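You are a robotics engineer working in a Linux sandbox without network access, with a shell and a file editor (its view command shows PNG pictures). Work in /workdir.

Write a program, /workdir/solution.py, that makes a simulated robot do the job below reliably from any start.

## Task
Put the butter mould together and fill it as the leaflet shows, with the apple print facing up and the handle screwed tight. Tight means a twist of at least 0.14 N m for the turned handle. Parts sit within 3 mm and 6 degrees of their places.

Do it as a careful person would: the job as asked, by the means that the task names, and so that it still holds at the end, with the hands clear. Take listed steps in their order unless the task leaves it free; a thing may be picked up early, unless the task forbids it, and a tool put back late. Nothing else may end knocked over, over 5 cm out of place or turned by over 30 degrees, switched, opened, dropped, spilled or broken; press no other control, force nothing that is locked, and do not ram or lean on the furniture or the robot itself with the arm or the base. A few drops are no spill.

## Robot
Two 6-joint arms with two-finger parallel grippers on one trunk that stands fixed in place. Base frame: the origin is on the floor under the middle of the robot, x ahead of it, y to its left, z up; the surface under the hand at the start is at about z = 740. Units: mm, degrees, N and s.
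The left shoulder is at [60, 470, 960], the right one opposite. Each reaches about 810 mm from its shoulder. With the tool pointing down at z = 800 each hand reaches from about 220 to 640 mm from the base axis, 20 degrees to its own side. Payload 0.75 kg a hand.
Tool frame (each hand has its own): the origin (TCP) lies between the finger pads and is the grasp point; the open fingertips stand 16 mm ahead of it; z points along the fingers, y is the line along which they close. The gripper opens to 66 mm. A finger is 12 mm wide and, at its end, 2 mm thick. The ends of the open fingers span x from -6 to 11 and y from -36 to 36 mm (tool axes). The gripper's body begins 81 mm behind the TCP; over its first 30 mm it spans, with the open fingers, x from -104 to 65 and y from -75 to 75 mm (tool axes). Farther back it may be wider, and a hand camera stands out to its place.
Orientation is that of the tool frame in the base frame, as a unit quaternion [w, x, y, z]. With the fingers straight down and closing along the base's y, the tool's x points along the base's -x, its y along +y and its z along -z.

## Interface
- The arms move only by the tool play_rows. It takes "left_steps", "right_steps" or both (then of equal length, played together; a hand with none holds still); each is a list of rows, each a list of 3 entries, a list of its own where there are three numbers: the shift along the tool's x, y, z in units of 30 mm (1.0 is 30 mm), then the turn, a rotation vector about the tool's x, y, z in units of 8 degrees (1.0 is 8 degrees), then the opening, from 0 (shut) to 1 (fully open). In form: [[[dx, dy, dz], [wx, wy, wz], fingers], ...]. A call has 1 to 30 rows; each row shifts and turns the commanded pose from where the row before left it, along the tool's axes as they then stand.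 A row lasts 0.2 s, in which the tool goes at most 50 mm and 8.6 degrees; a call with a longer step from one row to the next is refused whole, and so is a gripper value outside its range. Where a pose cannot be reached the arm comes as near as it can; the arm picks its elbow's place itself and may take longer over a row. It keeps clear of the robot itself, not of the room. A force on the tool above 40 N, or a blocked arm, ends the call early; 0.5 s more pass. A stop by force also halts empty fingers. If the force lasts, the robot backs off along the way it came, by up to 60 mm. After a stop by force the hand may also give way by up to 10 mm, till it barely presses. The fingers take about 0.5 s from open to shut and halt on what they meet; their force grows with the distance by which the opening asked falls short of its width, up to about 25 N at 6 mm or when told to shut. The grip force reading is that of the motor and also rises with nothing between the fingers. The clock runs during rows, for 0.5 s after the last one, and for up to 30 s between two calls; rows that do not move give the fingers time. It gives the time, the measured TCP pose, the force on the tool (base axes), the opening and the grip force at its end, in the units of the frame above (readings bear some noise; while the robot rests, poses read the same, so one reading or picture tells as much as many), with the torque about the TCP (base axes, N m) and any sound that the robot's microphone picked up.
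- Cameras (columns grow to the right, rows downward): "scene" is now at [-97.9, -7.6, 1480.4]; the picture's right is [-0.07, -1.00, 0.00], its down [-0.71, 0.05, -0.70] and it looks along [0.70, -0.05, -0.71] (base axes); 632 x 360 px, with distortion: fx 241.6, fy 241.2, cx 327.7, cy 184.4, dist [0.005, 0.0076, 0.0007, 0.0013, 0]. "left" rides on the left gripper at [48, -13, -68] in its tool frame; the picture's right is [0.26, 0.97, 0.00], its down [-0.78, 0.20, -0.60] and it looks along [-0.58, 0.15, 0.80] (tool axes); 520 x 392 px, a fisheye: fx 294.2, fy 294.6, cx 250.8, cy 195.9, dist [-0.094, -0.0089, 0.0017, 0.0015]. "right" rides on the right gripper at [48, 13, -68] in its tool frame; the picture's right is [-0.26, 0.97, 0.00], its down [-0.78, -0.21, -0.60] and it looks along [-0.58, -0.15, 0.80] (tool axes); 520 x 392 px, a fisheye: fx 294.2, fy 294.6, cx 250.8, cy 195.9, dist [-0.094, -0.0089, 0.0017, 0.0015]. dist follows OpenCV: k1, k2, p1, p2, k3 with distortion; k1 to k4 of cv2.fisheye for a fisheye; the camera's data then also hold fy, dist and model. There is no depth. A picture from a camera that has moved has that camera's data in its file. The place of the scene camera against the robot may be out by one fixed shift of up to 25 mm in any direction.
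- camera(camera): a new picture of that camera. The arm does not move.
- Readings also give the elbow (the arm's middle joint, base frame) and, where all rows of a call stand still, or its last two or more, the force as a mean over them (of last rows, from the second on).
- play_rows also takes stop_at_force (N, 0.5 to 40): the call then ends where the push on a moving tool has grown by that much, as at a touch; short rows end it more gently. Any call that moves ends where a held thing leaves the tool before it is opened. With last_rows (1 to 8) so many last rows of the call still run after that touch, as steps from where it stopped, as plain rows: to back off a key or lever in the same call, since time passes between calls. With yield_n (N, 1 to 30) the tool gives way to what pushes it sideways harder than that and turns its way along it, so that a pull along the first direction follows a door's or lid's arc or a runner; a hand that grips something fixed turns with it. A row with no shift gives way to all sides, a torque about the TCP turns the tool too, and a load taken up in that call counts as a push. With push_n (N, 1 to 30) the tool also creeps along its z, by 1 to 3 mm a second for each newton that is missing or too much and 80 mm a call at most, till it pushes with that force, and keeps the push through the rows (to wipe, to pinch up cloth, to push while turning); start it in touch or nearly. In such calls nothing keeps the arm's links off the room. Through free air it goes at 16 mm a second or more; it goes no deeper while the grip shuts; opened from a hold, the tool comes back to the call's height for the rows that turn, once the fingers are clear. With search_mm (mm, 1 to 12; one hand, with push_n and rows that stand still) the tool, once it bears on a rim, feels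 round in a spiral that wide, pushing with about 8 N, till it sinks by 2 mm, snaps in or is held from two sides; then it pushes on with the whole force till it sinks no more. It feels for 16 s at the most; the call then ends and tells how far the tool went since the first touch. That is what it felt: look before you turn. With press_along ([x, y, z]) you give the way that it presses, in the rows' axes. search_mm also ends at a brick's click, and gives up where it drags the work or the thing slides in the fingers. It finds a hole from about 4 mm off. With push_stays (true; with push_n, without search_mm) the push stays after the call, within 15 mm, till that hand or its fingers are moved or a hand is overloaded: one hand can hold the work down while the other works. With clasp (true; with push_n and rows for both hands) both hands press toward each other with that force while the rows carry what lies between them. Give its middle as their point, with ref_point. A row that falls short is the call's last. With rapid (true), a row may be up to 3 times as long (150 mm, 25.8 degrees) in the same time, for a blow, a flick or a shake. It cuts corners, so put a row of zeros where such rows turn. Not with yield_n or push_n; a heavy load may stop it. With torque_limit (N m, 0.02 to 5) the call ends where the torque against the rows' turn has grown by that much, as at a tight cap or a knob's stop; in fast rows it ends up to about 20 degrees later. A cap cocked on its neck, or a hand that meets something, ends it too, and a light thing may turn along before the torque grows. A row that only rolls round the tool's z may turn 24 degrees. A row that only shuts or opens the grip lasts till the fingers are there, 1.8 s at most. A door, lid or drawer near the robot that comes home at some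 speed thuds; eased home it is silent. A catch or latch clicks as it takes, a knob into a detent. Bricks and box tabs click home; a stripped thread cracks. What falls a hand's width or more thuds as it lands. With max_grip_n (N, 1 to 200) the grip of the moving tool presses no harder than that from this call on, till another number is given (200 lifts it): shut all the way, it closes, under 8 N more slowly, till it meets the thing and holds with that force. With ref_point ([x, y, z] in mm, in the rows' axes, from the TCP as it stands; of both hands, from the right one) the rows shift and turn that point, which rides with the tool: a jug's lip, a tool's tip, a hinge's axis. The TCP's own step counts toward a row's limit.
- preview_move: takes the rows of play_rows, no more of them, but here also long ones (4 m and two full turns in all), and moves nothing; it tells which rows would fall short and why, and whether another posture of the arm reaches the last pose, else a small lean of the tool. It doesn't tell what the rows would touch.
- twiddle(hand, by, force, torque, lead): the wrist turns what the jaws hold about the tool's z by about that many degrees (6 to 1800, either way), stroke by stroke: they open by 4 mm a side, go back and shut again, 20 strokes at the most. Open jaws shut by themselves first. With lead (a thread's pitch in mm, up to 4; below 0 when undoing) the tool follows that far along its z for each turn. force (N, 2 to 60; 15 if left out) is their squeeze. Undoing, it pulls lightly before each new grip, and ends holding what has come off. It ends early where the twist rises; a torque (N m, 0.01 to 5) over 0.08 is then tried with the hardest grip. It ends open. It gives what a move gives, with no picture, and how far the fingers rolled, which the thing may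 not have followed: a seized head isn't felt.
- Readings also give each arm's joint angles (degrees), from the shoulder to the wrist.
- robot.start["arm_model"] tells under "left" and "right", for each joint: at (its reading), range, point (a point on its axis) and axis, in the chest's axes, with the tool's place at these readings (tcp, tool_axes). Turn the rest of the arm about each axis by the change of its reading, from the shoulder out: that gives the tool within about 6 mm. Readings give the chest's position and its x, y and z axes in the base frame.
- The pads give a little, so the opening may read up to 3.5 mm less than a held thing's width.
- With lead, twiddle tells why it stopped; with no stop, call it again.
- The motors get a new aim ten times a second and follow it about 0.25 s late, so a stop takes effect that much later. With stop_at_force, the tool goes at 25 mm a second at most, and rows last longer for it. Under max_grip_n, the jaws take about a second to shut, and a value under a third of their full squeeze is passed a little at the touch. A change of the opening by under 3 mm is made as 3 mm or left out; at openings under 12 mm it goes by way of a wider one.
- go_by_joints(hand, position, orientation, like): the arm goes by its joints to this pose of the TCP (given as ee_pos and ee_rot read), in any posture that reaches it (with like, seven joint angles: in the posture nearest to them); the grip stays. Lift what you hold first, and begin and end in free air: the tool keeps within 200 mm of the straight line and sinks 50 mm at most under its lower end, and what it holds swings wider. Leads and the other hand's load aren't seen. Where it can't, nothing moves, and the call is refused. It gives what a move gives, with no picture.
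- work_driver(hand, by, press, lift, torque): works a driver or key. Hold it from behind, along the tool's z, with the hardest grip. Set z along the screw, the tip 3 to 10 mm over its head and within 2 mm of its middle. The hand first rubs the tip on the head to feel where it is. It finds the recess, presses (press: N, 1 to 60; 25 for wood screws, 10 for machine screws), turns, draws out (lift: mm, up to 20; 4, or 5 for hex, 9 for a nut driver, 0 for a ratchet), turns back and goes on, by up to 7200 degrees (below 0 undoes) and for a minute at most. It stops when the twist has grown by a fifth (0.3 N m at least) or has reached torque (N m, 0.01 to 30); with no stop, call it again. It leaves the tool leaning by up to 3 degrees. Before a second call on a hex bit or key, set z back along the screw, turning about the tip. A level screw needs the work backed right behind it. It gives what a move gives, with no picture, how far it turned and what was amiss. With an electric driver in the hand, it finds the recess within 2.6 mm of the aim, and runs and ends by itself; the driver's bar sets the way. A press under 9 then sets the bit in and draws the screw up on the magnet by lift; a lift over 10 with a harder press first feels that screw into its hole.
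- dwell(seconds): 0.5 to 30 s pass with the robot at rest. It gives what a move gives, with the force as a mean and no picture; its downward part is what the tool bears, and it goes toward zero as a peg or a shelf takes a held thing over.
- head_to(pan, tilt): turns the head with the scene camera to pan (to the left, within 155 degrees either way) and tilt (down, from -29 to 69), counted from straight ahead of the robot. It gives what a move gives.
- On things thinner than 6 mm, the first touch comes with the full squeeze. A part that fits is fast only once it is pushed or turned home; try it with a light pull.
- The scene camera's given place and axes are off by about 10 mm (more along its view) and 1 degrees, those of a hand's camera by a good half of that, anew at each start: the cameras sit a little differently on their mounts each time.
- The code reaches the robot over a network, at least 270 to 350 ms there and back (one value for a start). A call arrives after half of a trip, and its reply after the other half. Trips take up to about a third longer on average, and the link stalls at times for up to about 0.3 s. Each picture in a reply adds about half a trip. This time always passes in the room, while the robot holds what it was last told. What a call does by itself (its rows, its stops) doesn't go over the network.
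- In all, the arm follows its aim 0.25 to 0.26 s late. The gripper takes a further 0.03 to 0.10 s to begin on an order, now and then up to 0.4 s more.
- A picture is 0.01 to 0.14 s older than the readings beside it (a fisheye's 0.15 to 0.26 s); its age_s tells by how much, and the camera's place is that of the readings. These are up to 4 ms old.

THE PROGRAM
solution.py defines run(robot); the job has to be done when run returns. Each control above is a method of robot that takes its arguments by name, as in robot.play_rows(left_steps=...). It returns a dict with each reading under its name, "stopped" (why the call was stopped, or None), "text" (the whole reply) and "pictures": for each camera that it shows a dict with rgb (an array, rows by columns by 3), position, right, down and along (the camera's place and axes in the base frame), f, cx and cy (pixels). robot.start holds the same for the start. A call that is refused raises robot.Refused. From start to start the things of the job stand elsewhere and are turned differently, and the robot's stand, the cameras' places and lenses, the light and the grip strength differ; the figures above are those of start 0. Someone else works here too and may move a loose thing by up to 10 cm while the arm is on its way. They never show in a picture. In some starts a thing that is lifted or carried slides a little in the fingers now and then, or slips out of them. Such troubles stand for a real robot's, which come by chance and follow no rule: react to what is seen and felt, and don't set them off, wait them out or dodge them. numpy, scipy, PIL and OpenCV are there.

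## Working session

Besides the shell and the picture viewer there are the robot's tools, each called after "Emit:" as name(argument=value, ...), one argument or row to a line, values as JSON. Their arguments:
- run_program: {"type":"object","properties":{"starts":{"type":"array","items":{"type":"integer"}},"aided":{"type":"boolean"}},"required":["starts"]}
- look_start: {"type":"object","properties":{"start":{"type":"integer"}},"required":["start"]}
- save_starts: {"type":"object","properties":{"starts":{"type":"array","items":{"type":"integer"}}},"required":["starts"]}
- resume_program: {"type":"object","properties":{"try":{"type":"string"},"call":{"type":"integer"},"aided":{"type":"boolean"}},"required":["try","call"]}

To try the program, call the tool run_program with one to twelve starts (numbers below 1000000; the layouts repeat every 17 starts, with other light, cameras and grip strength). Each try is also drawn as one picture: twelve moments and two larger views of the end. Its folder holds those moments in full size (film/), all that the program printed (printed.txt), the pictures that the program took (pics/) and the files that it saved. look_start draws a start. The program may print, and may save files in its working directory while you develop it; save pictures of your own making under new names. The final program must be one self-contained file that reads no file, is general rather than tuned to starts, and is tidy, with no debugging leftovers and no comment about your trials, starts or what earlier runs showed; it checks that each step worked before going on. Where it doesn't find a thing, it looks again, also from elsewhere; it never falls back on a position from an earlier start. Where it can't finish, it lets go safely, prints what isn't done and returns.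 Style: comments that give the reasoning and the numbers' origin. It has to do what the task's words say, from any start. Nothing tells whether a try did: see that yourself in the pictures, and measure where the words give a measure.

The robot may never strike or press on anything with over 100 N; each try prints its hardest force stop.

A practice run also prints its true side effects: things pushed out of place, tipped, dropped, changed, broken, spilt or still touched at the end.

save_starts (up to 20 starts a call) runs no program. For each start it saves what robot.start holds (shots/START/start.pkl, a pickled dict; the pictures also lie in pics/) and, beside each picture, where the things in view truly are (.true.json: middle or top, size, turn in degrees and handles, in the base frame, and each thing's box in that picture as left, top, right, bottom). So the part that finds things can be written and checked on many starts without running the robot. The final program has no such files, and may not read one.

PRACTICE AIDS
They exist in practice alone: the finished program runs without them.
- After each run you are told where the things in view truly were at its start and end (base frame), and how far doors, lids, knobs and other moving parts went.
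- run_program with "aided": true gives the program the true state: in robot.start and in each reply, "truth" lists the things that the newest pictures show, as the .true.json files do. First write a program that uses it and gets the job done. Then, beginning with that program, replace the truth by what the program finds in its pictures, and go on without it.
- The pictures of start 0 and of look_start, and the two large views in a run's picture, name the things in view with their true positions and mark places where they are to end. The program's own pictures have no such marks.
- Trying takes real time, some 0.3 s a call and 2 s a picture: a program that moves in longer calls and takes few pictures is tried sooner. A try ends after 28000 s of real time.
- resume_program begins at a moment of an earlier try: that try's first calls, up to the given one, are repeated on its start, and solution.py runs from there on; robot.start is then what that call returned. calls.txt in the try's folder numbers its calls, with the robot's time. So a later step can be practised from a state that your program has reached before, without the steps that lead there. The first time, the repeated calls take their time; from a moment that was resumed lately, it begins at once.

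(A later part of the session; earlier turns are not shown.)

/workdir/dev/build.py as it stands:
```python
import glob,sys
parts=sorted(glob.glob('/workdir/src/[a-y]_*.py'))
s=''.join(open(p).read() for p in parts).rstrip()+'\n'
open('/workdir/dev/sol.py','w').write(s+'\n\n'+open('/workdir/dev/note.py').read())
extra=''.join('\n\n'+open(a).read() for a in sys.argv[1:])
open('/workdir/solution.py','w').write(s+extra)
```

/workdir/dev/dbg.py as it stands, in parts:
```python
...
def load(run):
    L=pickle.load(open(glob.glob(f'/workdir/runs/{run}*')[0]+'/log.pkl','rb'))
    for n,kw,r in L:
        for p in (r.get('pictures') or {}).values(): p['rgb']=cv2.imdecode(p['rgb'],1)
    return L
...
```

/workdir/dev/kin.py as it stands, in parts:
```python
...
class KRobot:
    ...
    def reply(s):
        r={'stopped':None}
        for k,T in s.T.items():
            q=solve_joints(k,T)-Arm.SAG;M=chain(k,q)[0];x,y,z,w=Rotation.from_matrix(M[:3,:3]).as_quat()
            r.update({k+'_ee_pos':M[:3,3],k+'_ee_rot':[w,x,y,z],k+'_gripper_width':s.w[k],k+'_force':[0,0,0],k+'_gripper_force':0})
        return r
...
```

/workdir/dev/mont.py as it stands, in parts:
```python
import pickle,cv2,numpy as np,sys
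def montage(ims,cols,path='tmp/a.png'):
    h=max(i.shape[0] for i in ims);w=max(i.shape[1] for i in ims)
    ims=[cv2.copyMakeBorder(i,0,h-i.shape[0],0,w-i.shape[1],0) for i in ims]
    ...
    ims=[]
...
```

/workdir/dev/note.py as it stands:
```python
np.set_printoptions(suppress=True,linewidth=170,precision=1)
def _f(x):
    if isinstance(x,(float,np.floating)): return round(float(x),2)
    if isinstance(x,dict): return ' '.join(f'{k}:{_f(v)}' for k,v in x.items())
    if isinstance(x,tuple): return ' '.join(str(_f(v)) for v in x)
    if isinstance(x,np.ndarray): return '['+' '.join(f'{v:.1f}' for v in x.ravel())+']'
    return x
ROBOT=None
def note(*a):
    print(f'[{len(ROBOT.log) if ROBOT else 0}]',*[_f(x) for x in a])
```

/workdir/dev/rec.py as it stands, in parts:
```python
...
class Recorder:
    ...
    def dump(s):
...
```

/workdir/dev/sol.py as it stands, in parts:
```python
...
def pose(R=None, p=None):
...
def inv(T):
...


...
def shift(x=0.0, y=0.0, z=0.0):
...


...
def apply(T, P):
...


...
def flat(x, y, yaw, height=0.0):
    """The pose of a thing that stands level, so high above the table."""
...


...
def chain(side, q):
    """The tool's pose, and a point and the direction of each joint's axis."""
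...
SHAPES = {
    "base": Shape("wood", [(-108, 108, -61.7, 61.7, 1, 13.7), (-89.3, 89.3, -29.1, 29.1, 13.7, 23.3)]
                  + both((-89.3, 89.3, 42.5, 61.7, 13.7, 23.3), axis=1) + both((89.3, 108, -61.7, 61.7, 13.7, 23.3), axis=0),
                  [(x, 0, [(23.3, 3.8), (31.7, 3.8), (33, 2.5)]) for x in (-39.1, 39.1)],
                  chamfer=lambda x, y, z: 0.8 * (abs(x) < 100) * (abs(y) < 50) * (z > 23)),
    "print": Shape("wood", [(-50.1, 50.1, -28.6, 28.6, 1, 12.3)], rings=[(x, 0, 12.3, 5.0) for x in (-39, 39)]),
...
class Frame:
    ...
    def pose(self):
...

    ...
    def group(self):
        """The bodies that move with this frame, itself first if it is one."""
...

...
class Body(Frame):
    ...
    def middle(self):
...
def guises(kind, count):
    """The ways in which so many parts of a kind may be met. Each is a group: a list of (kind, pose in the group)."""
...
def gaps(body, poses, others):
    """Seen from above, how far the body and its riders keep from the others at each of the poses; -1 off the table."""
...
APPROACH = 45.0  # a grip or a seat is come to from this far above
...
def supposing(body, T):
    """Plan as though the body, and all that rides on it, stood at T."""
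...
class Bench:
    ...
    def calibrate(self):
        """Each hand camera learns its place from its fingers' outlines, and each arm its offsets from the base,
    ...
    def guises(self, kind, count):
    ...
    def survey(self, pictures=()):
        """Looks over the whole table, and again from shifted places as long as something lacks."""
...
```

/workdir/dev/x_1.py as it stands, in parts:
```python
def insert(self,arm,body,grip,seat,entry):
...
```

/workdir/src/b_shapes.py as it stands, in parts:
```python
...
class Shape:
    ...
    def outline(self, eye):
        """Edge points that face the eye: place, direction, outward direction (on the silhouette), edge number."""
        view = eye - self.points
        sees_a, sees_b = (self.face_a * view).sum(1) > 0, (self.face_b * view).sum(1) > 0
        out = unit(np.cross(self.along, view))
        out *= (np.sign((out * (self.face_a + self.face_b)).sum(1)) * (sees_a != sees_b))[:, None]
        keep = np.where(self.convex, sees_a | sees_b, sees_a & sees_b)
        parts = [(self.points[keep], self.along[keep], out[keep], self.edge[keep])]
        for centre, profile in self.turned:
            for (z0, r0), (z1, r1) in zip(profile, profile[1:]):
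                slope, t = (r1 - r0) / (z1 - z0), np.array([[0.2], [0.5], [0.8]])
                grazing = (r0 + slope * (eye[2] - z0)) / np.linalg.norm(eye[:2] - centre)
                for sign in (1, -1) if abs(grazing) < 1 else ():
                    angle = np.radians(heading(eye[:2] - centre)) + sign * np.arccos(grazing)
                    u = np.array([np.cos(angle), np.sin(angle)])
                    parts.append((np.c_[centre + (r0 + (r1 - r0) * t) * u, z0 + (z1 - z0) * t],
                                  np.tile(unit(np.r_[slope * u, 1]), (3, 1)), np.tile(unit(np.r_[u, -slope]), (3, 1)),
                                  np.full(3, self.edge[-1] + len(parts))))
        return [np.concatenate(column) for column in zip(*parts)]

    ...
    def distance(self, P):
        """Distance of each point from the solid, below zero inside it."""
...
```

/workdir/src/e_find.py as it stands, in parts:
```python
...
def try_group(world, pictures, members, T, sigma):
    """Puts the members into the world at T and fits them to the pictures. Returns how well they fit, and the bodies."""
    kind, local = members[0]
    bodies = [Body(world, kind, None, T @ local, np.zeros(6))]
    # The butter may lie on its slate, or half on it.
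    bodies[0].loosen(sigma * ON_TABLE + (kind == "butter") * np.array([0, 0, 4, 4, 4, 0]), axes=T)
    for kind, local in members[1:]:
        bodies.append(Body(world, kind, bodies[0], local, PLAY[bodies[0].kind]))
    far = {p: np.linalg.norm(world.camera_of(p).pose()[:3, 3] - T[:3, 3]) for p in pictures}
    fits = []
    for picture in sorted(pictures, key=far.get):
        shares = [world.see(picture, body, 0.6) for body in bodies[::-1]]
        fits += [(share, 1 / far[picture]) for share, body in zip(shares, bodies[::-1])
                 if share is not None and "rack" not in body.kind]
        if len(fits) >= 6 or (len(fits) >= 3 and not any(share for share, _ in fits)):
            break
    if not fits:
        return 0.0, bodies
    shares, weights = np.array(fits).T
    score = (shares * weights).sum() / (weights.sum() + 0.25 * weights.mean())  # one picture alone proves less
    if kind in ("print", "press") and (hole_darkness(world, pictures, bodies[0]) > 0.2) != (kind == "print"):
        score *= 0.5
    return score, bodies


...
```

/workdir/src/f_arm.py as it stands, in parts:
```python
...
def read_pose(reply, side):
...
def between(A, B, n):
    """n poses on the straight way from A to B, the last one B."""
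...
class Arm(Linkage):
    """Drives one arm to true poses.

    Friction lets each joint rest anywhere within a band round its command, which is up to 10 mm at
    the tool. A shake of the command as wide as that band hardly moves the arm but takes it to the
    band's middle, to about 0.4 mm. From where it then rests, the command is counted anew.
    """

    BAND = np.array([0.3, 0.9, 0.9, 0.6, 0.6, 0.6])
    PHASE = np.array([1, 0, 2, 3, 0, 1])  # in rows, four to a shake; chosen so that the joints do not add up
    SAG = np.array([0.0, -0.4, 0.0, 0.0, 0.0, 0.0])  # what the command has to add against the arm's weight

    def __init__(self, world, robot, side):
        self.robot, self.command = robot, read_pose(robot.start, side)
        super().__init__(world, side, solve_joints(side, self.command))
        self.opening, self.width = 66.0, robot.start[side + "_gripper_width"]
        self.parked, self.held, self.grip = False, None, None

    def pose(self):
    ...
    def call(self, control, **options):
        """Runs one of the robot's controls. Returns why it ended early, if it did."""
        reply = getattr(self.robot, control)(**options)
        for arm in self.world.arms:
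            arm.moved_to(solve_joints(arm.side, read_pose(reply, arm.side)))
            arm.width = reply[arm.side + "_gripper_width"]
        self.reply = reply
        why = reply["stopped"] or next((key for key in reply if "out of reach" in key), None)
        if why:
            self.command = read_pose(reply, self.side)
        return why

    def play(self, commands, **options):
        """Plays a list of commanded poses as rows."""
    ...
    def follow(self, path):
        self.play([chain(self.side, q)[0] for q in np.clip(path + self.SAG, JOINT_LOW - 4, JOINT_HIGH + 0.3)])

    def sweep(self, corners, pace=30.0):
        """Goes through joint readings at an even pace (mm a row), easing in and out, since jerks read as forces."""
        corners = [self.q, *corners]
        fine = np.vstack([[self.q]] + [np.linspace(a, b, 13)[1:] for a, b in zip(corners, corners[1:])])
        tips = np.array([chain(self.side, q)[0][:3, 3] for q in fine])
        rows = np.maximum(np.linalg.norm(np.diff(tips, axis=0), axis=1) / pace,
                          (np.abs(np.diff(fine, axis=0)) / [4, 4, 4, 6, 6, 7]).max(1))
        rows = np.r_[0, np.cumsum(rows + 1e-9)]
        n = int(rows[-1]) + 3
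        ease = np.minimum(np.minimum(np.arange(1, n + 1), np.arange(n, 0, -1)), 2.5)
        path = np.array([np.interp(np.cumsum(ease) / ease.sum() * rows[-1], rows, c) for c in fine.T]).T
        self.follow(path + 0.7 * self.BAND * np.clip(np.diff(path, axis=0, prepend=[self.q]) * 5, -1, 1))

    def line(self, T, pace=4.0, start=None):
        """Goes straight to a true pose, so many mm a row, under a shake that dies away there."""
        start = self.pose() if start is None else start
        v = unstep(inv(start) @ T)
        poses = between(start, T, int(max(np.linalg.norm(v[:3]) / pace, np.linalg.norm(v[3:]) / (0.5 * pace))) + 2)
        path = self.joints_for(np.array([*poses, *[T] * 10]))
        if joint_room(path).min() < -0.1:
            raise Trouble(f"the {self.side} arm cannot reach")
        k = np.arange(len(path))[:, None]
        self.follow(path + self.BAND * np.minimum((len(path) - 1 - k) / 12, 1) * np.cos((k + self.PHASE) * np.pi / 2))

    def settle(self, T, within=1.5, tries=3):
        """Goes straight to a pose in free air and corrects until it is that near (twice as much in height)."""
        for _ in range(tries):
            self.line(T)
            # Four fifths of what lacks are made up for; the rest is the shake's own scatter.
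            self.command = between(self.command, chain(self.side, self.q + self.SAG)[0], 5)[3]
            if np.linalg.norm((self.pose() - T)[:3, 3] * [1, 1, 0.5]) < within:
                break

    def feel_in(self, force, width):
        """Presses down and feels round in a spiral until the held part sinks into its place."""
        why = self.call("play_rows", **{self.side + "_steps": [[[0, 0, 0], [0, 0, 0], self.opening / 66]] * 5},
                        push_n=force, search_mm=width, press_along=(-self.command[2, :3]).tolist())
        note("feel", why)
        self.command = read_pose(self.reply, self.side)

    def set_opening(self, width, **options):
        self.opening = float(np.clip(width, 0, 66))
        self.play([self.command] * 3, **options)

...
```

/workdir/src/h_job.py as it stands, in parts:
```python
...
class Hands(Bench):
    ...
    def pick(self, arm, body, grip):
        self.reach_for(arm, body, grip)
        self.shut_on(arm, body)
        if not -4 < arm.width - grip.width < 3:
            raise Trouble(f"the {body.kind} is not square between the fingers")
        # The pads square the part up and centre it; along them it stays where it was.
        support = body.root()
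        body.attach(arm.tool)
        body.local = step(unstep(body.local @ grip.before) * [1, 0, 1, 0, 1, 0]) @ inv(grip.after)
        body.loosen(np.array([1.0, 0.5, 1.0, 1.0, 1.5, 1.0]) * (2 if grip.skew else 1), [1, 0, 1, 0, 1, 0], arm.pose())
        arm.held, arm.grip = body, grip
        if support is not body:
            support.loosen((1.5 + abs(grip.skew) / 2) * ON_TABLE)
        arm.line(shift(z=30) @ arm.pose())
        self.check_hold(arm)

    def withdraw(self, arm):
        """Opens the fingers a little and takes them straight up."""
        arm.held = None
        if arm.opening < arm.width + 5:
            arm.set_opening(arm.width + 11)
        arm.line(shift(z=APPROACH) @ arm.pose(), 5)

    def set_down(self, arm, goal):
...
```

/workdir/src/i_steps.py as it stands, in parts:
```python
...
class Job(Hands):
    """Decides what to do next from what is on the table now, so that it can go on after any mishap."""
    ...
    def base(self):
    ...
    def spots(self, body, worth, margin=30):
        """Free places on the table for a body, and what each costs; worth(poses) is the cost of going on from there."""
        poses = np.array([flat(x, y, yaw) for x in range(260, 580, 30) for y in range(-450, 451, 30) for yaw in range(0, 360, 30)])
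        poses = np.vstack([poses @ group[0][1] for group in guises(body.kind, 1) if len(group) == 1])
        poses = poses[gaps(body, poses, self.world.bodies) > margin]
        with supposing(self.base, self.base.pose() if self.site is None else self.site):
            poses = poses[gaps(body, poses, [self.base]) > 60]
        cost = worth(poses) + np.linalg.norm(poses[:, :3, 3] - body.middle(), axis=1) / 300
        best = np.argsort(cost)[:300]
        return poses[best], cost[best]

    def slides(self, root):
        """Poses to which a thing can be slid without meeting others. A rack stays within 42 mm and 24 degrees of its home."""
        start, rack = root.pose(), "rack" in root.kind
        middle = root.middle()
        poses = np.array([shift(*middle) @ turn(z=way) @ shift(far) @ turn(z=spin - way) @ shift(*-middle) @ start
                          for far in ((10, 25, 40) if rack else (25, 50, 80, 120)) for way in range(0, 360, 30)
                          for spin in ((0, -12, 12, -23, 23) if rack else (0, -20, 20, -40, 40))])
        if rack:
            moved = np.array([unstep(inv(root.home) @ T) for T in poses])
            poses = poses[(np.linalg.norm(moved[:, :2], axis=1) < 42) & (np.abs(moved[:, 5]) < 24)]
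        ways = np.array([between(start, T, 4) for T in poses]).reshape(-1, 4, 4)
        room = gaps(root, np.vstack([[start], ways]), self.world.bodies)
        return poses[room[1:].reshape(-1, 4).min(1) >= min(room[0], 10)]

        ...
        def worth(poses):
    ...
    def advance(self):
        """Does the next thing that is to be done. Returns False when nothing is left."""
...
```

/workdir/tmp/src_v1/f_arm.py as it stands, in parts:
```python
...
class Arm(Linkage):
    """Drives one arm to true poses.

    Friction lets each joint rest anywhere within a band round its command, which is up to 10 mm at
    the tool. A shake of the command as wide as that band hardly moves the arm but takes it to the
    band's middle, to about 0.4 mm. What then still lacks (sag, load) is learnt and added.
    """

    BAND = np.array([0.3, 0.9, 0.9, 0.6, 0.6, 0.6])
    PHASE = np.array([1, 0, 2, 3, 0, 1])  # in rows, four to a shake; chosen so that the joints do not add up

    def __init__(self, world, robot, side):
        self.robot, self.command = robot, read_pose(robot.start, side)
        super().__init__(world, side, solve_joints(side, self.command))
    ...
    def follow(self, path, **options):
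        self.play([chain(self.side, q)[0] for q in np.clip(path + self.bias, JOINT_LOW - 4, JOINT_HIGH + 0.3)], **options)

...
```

```bash
cd /workdir && python - <<'E'
p='src/i_steps.py';s=open(p).read()
old=s[s.index("        poses = np.array([flat(x, y, yaw) for x in range(260, 580"):s.index('    def slides')]
s=s.replace(old,'''        level = np.array([flat(x, y, yaw) for x in range(260, 580, 30) for y in range(-450, 451, 30) for yaw in range(0, 360, 30)])
        found = []
        for poses in (level @ group[0][1] for group in guises(body.kind, 1) if len(group) == 1):
            poses = poses[gaps(body, poses, self.world.bodies) > margin]
            with supposing(self.base, self.base.pose() if self.site is None else self.site):
                poses = poses[gaps(body, poses, [self.base]) > 60]
            cost = worth(poses) + np.linalg.norm(poses[:, :3, 3] - body.middle(), axis=1) / 300
            best = np.argsort(cost)[:300]
            found.append((poses[best], cost[best]))
        return [np.concatenate(column) for column in zip(*found)]

''')
open(p,'w').write(s)
E
cat > dev/x_4.py <<'E'
RESUME=None
def checkpoint(J):
    W=J.world;r=J.robot;J.robot=None
    for a in J.arms: a.robot=None;a.reply={k:v for k,v in a.reply.items() if k!='pictures'}
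    class P(_pickle.Pickler):
        def persistent_id(s,o):
            if isinstance(o,type) and o.__name__ in globals() and globals()[o.__name__] is o: return ('g',o.__name__)
            if isinstance(o,Shape): return ('s',[k for k,v in SHAPES.items() if v is o][0])
    P(open(f'ck{len(r.log)-1+OFFSET}.pkl','wb')).dump(J)
    J.robot=r
    for a in J.arms: a.robot=r
OFFSET=0
def restore(robot,path):
    global OFFSET
    class U(_pickle.Unpickler):
        def persistent_load(s,i): return globals()[i[1]] if i[0]=='g' else SHAPES[i[1]]
    J=U(open(path,'rb')).load();J.robot=robot;OFFSET=int(path.split('ck')[-1][:-4])
    for a in J.arms: a.robot=robot
    return J
def run(robot):
    global ROBOT
    ROBOT=robot=Recorder(robot)
    try:
        if RESUME: J=restore(robot,RESUME)
        else: J=Job(robot);J.survey(J.calibrate())
        while True:
            checkpoint(J)
            if not J.advance(): break
    except (Trouble,SystemExit) as e: note('TROUBLE',e)
    finally: robot.dump()
E
python dev/build.py dev/rec.py dev/note.py dev/x_4.py
```

```text
(no output)
```

Emit:
run_program(
  starts=[11,14],
)

```text
start 11: the program ran to its end; ended at 241 s after 91 calls; force stops 0; side effects: butter pat is still touched; picture: runs/019_start11/film.png
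truly, at the start (base frame, mm): mould base middle [449.0, 53.0, 756.0], turned -178.0 degrees; apple print board middle [451.0, 317.0, 746.0], turned 7.0 degrees; grooved side middle [564.0, 354.0, 786.0], turned -105.0 degrees; end board middle [568.0, -199.0, 781.0], turned 3.0 degrees; mould clamp middle [664.0, -327.0, 759.0], turned 95.0 degrees; grooved side middle [618.0, 340.0, 786.0], turned 75.0 degrees; end board middle [619.0, -197.0, 781.0], turned 3.0 degrees; mould clamp middle [566.0, -398.0, 759.0], turned -49.0 degrees; butter block middle [318.0, -191.0, 762.0], turned -145.0 degrees; pressing board middle [461.0, 496.0, 755.0], turned 108.0 degrees; turned handle middle [449.0, -62.0, 757.0], turned 72.0 degrees; butter slate middle [445.0, -170.0, 743.0], turned -90.0 degrees; short rack middle [593.0, -198.0, 750.0], turned -87.0 degrees
truly, at the end (base frame, mm): mould base middle [294.0, -7.0, 756.0], turned -75.0 degrees; apple print board middle [451.0, 317.0, 746.0], turned 7.0 degrees; grooved side middle [564.0, 354.0, 786.0], turned -105.0 degrees; end board middle [568.0, -199.0, 781.0], turned 3.0 degrees; mould clamp middle [664.0, -327.0, 759.0], turned 95.0 degrees; grooved side middle [618.0, 340.0, 786.0], turned 75.0 degrees; end board middle [619.0, -197.0, 781.0], turned 3.0 degrees; mould clamp middle [566.0, -398.0, 759.0], turned -49.0 degrees; butter block middle [317.0, -194.0, 787.0], turned -145.0 degrees; pressing board middle [461.0, 496.0, 755.0], turned 108.0 degrees; turned handle middle [449.0, -62.0, 757.0], turned 72.0 degrees; butter slate middle [445.0, -170.0, 743.0], turned -90.0 degrees; short rack middle [593.0, -198.0, 750.0], turned -87.0 degrees
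[12] find ['base'] 0.72 [447.9 37.8 757.0]
[61] find ['long rack', 'side', 'side'] 0.84 [593.7 357.7 749.3]
[61] find ['short rack', 'end', 'end'] 0.92 [605.2 -190.2 749.3]
[61] find ['butter'] 0.81 [328.6 -187.7 760.6]
[61] find ['print'] 0.88 [454.3 324.8 746.7]
[61] find ['press'] 0.86 [462.0 504.1 755.5]
[61] find ['clamp'] 0.9 [580.5 -392.7 758.7]
[61] find ['clamp'] 0.86 [678.3 -319.9 758.7]
[61] find ['handle'] 0.82 [457.9 -55.7 756.7]
[61] find ['slate'] 0.94 [455.7 -164.5 743.5]
[61] site 44 [300.0 0.0 105.0] 1.66 []
[64] confirm base:0.83
[66] confirm base:0.85
[68] at grip [0.9 0.5 -2.2 -0.2 -0.0 0.0]
[69] gripped 57.6 33.1
[71] hold 1.0 [1.6 -0.1 -2.0 0.3 -1.1 -0.1]
[73] hold 1.0 [1.6 -0.1 -1.9 0.3 -1.1 -0.1]
[78] set down [-2.8 -1.0 0.3 -0.2 0.7 0.2]
[81] confirm base:0.78
[81] site 0 [301.4 -2.1 105.1] 0.15 ['butter']
[81] nearer butter inf 1.19 carry right [-37.2 -37.8 -0.1 0.6 -0.1 -95.7] 0
[85] confirm butter:0.74
[88] confirm butter:0.69
[89] at grip [-0.2 -0.1 -0.0 0.0 -0.0 -0.1]
[90] gripped 52.4 5.2
[92] TROUBLE the butter is not seen in the hand

start 14: the program ran to its end; ended at 180 s after 71 calls; force stops 1, the hardest at 40 N; side effects: butter base is still touched; picture: runs/019_start14/film.png
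truly, at the start (base frame, mm): mould base middle [517.0, 34.0, 756.0], turned 164.0 degrees; apple print board middle [457.0, 332.0, 746.0], turned -63.0 degrees; grooved side middle [585.0, 245.0, 786.0], turned -70.0 degrees; end board middle [632.0, -192.0, 781.0], turned -32.0 degrees; mould clamp middle [582.0, -338.0, 759.0], turned 70.0 degrees; grooved side middle [637.0, 264.0, 786.0], turned 110.0 degrees; end board middle [676.0, -220.0, 781.0], turned -32.0 degrees; mould clamp middle [303.0, -179.0, 759.0], turned -168.0 degrees; butter block middle [470.0, -190.0, 769.0], turned -164.0 degrees; pressing board middle [289.0, 317.0, 755.0], turned -140.0 degrees; turned handle middle [419.0, -416.0, 757.0], turned -166.0 degrees; butter slate middle [466.0, -151.0, 743.0], turned -107.0 degrees; short rack middle [654.0, -206.0, 750.0], turned -122.0 degrees
truly, at the end (base frame, mm): mould base middle [497.0, 49.0, 759.0], turned 164.0 degrees; apple print board middle [457.0, 332.0, 746.0], turned -63.0 degrees; grooved side middle [585.0, 245.0, 786.0], turned -70.0 degrees; end board middle [632.0, -192.0, 781.0], turned -32.0 degrees; mould clamp middle [582.0, -338.0, 759.0], turned 70.0 degrees; grooved side middle [637.0, 264.0, 786.0], turned 110.0 degrees; end board middle [676.0, -220.0, 781.0], turned -32.0 degrees; mould clamp middle [303.0, -179.0, 759.0], turned -168.0 degrees; butter block middle [470.0, -190.0, 769.0], turned -164.0 degrees; pressing board middle [289.0, 317.0, 755.0], turned -140.0 degrees; turned handle middle [419.0, -416.0, 757.0], turned -166.0 degrees; butter slate middle [466.0, -151.0, 743.0], turned -107.0 degrees; long rack middle [611.0, 255.0, 750.0], turned -70.0 degrees; short rack middle [654.0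, -206.0, 750.0], turned -122.0 degrees; leaflet middle [819.0, 41.0, 873.0], turned -90.0 degrees
[12] find ['base'] 0.75 [502.9 5.8 757.0]
[61] find ['long rack', 'side', 'side'] 0.83 [618.2 237.8 749.4]
[61] find ['short rack', 'end', 'end'] 0.84 [650.0 -225.2 749.3]
[61] find ['butter'] 0.8 [465.0 -204.6 768.2]
[61] find ['print'] 0.87 [466.0 320.3 746.7]
[61] find ['press'] 0.89 [296.8 309.8 755.5]
[61] find ['clamp'] 0.84 [574.5 -355.2 758.7]
[61] find ['clamp'] 0.78 [298.2 -188.2 758.7]
[61] find ['handle'] 0.8 [688.5 -242.7 756.7]
[61] find ['slate'] None None
[61] site 119 [320.0 -20.0 150.0] 1.51 []
[63] confirm base:0.78
[66] confirm base:0.77
[68] at grip [0.3 0.6 0.4 -0.3 0.2 0.0]
[69] gripped 57.7 27.6
[71] hold 1.0 [-0.4 -0.4 1.0 -0.4 2.5 -0.2]
[72] TROUBLE stopped in row 5 (left hand): the force on the tool passed its limit at 40 N (the readings are from after the stop); the commanded pose is now the measured one
```

```bash
cd /workdir && python dev/replay.py 019_start11 85 92 1.2 own | tail -14 && python - <<'E'
import sys;sys.path.insert(0,'dev')
from dbg import *
L=load('019_start14')
for i in range(62,len(L)):
    n,kw,r=L[i]
    if 'left_force' in r: print(i,n,len(kw.get('left_steps',[])),r['left_ee_pos'],r['left_force'],r['left_joint angles'],r['left_wrist_torque'])
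print(np.array([[*a,*b] for a,b,c in L[-1][1]['left_steps']][:8])*[30,30,30,8,8,8])
E
```

```text
[85] confirm butter:0.74
    88 ['butter'] n 149 view 0.98 x0 [0. 0. 0. 0. 0. 0.] x [ 0.3 -0.  -0.   0.1 -0.1  0.1] share 0.69 col 1.00
    88 ['base'] n 168 view 0.15 x0 [0. 0. 0. 0. 0. 0.] x [-0.  -0.  -0.1  0.   0.  -0. ] share 0.92 col 1.00
    88 ['slate'] n 106 view 0.82 x0 [0. 0. 0. 0. 0. 0.] x [-0.  -0.  -0.2  0.1  0.  -0. ] share 0.88 col 1.00
    88 ['short rack'] n 73 view 0.23 x0 [0. 0. 0. 0. 0. 0.] x [-0.2 -0.1  0.1 -0.   0.   0. ] share 0.89 col 1.00
    88 ['handle'] n 106 view 1.00 x0 [0. 0. 0. 0. 0. 0.] x [ 0.   0.1 -0.1 -0.  -0.   0. ] share 0.84 col 0.97
[88] confirm butter:0.69
[89] at grip [-0.2 -0.1 -0.0 0.0 -0.0 -0.1]
[90] gripped 52.4 5.2
    92 ['butter'] n 107 view 0.95 x0 [0. 0. 0. 0. 0. 0.] x [ 0.1  1.   0.2  0.8 -0.4  0.1] share 0.56 col 0.99
    92 ['butter'] n 109 view 0.96 x0 [ 1.2  0.  -1.2  0.5 -2.2  0.1] x [ 1.6 -0.  -1.3  0.3 -3.1  0.3] share 0.56 col 0.99
    92 ['butter'] n 108 view 0.96 x0 [ 1.4  0.2 -1.3  0.8 -2.6  0.2] x [ 1.6 -0.  -1.3  0.3 -3.2  0.4] share 0.59 col 0.99
    92 ['butter'] n 110 view 0.96 x0 [ 1.3  0.4 -1.3  1.  -2.4  0.1] x [ 1.6 -0.  -1.3  0.4 -3.2  0.3] share 0.56 col 0.99
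[92] TROUBLE the butter is not seen in the hand
63 play_rows 17 [520.7, 42.4, 799.3] [-3.4, 3.5, 0.4] [46.2, 54.5, 0.0, 55.4, -13.5, 51.1, 41.7] [0.09, 0.0, -0.03]
64 play_rows 13 [519.3, 45.5, 792.9] [-4.4, 5.4, 1.5] [46.1, 55.0, 0.0, 55.5, -13.6, 51.6, 41.5] [-0.07, 0.1, 0.07]
66 play_rows 17 [521.2, 43.9, 773.3] [-3.1, 3.1, 1.5] [46.1, 56.6, 0.0, 56.6, -14.5, 47.5, 42.2] [0.0, -0.03, -0.01]
67 play_rows 12 [520.4, 45.6, 769.8] [-1.7, 1.4, 1.3] [46.1, 57.3, 0.0, 55.6, -14.5, 48.9, 42.5] [0.1, 0.06, 0.04]
68 play_rows 3 [520.3, 45.5, 769.7] [-1.4, 0.6, 1.8] [46.1, 57.3, 0.0, 55.6, -14.4, 48.9, 42.5] [-0.15, 0.17, -0.12]
69 play_rows 19 [513.5, 51.4, 775.2] [5.7, -5.3, -9.5] [46.1, 56.3, 0.0, 55.9, -13.5, 52.1, 41.3] [-0.04, 0.16, 0.04]
71 play_rows 13 [499.7, 58.3, 772.8] [-0.1, -0.1, -1.9] [46.4, 55.9, 0.0, 56.4, -12.1, 55.9, 40.2] [0.26, 0.17, 0.03]
[[  6.06   1.81   1.79  -0.66   1.68   0.26]
 [ -6.98  -0.61 -19.92   0.09   0.04   0.1 ]
 [  8.12  -3.41 -14.31  -0.38   1.08   0.88]
 [ 13.68 -14.86  -6.18   0.42  -1.14   0.81]
 [ 17.94 -13.97  -6.6    0.46  -0.03   1.21]
 [ 18.37 -13.18  -6.7    0.48  -0.03   1.23]
 [ 18.76 -12.37  -6.78   0.51  -0.02   1.25]
 [ 19.12 -11.56  -6.83   0.54  -0.     1.27]]
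```

View /workdir/tmp/a.png

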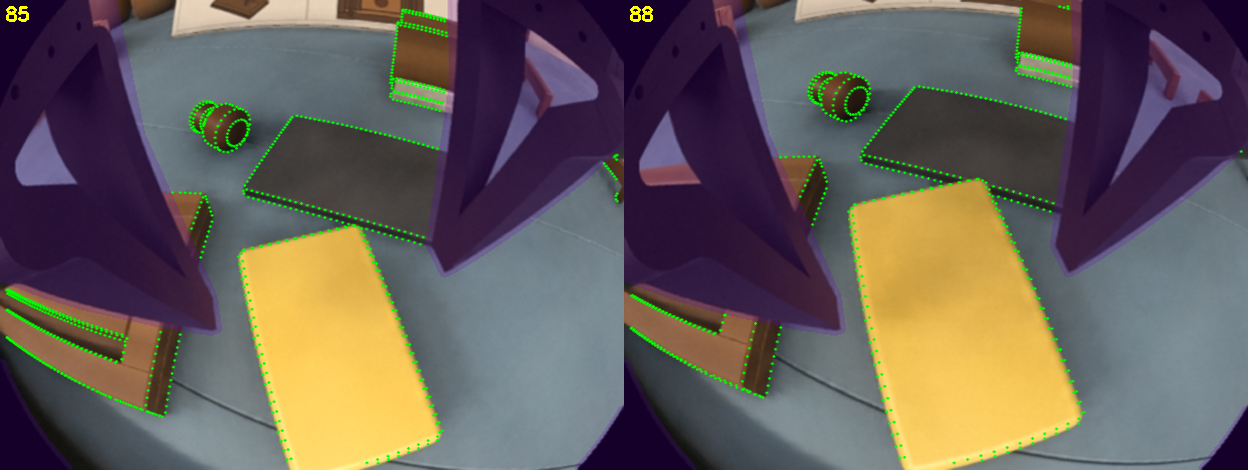

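```bash
cd /workdir && python - <<'E'
p='src/f_arm.py';s=open(p).read()
s=s.replace("band's middle, to about 0.4 mm. From where it then rests, the command is counted anew.","band's middle, to about 0.4 mm. What then still lacks (sag, load) is learnt and added.")
s=s.replace('''        self.parked, self.held, self.grip = False, None, None
''','''        self.bias, self.adrift = self.SAG.copy(), False  # adrift: the robot's command is known only roughly
        self.parked, self.held, self.grip = False, None, None
''')
s=s.replace('''        if why:
            self.command = read_pose(reply, self.side)
        return why
''','''        if why or control == "twiddle" or "push_n" in options:
            self.command, self.adrift = read_pose(reply, self.side), "the commanded pose is now the measured" not in str(why)
        return why
''')
s=s.replace('np.clip(path + self.SAG,','np.clip(path + self.bias,')
s=s.replace('''    def sweep(self, corners, pace=30.0):
        """Goes through joint readings at an even pace (mm a row), easing in and out, since jerks read as forces."""
        corners = [self.q, *corners]
''','''    def sweep(self, corners):
        """Goes through joint readings at an even pace (mm a row), easing in and out, since jerks read as forces."""
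        corners, pace = [self.q, *corners], 16.0 if self.held else 30.0
''')
s=s.replace('''under a shake that dies away there."""''','''under a shake that dies away there. Returns what the joints lack."""''')
s=s.replace('''np.cos((k + self.PHASE) * np.pi / 2))
''','''np.cos((k + self.PHASE) * np.pi / 2))
        return path[-1] - self.q
''')
s=s.replace('''            self.line(T)
            # Four fifths of what lacks are made up for; the rest is the shake's own scatter.
            self.command = between(self.command, chain(self.side, self.q + self.SAG)[0], 5)[3]
''','''            self.bias += 0.8 * np.clip(self.line(T), -2.5, 2.5)  # not all of it: the shake has its own scatter
            if self.adrift:
                self.command, self.bias, self.adrift = chain(self.side, self.q + self.SAG)[0], self.SAG.copy(), False
''')
s=s.replace('''        self.command = read_pose(self.reply, self.side)

    def set_opening''','''
    def set_opening''')
open(p,'w').write(s)
p='src/h_job.py';s=open(p).read()
s=s.replace('''        arm.line(shift(z=30) @ arm.pose())
''','''        arm.settle(shift(z=30) @ arm.pose(), 3.0, 4)  # the base's weight alone pulls the arm down by 25 mm
''')
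s=s.replace("        arm.line(shift(z=APPROACH) @ arm.pose(), 5)\n","        arm.settle(shift(z=APPROACH) @ arm.pose(), 4.0, 2)\n")
open(p,'w').write(s)
p='src/b_shapes.py';s=open(p).read()
s=s.replace('''        keep = np.where(self.convex, sees_a | sees_b, sees_a & sees_b)
''','''        keep = np.where(self.convex, sees_a | sees_b, sees_a & sees_b)
        keep &= (sees_a != sees_b) | (self.colour != "butter")  # the butter is rounded and shows its outline only
''')
open(p,'w').write(s)
p='src/e_find.py';s=open(p).read()
s=s.replace('''    if not fits:
        return 0.0, bodies
''','''    P = np.vstack([apply(b.pose(), b.shape.skin) for b in bodies])
    if not fits or any(b.shape.distance(apply(inv(b.pose()), P)).min() < -1.5 for b in world.bodies if b not in bodies):
        return 0.0, bodies
''')
open(p,'w').write(s)
E
python dev/build.py dev/rec.py dev/note.py dev/x_4.py; sed -i 's/^def checkpoint(J):/def checkpoint(J):\n    if not hasattr(J.robot,"_r") or type(J.robot._r).__name__=="Fake": return/' dev/x_4.py;python dev/build.py dev/rec.py dev/note.py dev/x_4.py; time python dev/replay.py 019_start14 58 62 1 | grep -v '^   '
```

```text
[61] find ['long rack', 'side', 'side'] 0.83 [618.2 237.8 749.4]
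[61] find ['short rack', 'end', 'end'] 0.84 [650.0 -225.2 749.3]
[61] find ['butter'] 0.96 [464.9 -204.5 767.9]
[61] find ['print'] 0.87 [466.0 320.3 746.7]
[61] find ['press'] 0.9 [296.7 309.9 755.5]
[61] find ['clamp'] 0.85 [574.5 -355.2 758.7]
[61] find ['clamp'] 0.78 [298.2 -188.2 758.7]
[61] find ['handle'] 0.79 [408.3 -429.5 756.7]
[61] find ['slate'] None None
[61] site 119 [320.0 -20.0 150.0] 1.51 []
[63] confirm base:0.78
real	0m15.549s
user	0m18.028s
sys	0m0.372s
```

```bash
cd /workdir && ls src dev runs | head -100 && wc -l src/* && cat dev/x_4.py dev/note.py dev/rec.py dev/build.py
```

```text
dev:
ba.py
ba2.py
build.py
cl.py
crops.py
dbg.py
f1.py
fing.py
jl.py
k1.py
k2.py
kin.py
kin0.py
lay.py
models0.py
mont.py
note.py
p1.py
p2.py
rec.py
rect.py
replay.py
show.py
sol.py
t1.py
t2.py
t3.py
vis0.py
x_1.py
x_2.py
x_3.py
x_4.py
x_survey.py
xlib.py

runs:
002_start1
003_start0
004_start0
005_start13
006_start13
009_start5
010_start5
011_start12
012_start0
012_start1
012_start2
012_start4
012_start5
012_start6
012_start7
012_start9
013_start11
014_start11
015_start11
016_start20
017_start11
018_start11
019_start11
019_start14

src:
a_geometry.py
b_shapes.py
c_vision.py
d_world.py
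e_find.py
f_arm.py
g_plan.py
h_job.py
i_steps.py
  127 src/a_geometry.py
  173 src/b_shapes.py
  145 src/c_vision.py
  251 src/d_world.py
  146 src/e_find.py
  115 src/f_arm.py
  216 src/g_plan.py
  285 src/h_job.py
  186 src/i_steps.py
 1644 total
RESUME=None
def checkpoint(J):
    if not hasattr(J.robot,"_r") or type(J.robot._r).__name__=="Fake": return
    W=J.world;r=J.robot;J.robot=None
    for a in J.arms: a.robot=None;a.reply={k:v for k,v in a.reply.items() if k!='pictures'}
    class P(_pickle.Pickler):
        def persistent_id(s,o):
            if isinstance(o,type) and o.__name__ in globals() and globals()[o.__name__] is o: return ('g',o.__name__)
            if isinstance(o,Shape): return ('s',[k for k,v in SHAPES.items() if v is o][0])
    P(open(f'ck{len(r.log)-1+OFFSET}.pkl','wb')).dump(J)
    J.robot=r
    for a in J.arms: a.robot=r
OFFSET=0
def restore(robot,path):
    global OFFSET
    class U(_pickle.Unpickler):
        def persistent_load(s,i): return globals()[i[1]] if i[0]=='g' else SHAPES[i[1]]
    J=U(open(path,'rb')).load();J.robot=robot;OFFSET=int(path.split('ck')[-1][:-4])
    for a in J.arms: a.robot=robot
    return J
def run(robot):
    global ROBOT
    ROBOT=robot=Recorder(robot)
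    try:
        if RESUME: J=restore(robot,RESUME)
        else: J=Job(robot);J.survey(J.calibrate())
        while True:
            checkpoint(J)
            if not J.advance(): break
    except (Trouble,SystemExit) as e: note('TROUBLE',e)
    finally: robot.dump()
np.set_printoptions(suppress=True,linewidth=170,precision=1)
def _f(x):
    if isinstance(x,(float,np.floating)): return round(float(x),2)
    if isinstance(x,dict): return ' '.join(f'{k}:{_f(v)}' for k,v in x.items())
    if isinstance(x,tuple): return ' '.join(str(_f(v)) for v in x)
    if isinstance(x,np.ndarray): return '['+' '.join(f'{v:.1f}' for v in x.ravel())+']'
    return x
ROBOT=None
def note(*a):
    print(f'[{len(ROBOT.log) if ROBOT else 0}]',*[_f(x) for x in a])
import pickle as _pickle
class Recorder:
    def __init__(s,robot):
        s._r=robot;s.start=robot.start;s.Refused=robot.Refused;s.log=[('start',{},dict(robot.start))];s.truth=robot.start.get('truth')
    def __getattr__(s,name):
        f=getattr(s._r,name)
        def g(**kw):
            r=f(**kw);s.log.append((name,kw,dict(r)))
            if r.get('truth'): s.truth=r['truth']
            return r
        return g
    def dump(s):
        out=[]
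        for n,kw,r in s.log:
            r=dict(r)
            if r.get('pictures'):
                r['pictures']={k:{**p,'rgb':cv2.imencode('.png',np.asarray(p['rgb']))[1]} for k,p in r['pictures'].items()}
            out.append((n,kw,r))
        _pickle.dump(out,open('log.pkl','wb'))
import glob,sys
parts=sorted(glob.glob('/workdir/src/[a-y]_*.py'))
s=''.join(open(p).read() for p in parts).rstrip()+'\n'
open('/workdir/dev/sol.py','w').write(s+'\n\n'+open('/workdir/dev/note.py').read())
extra=''.join('\n\n'+open(a).read() for a in sys.argv[1:])
open('/workdir/solution.py','w').write(s+extra)
```

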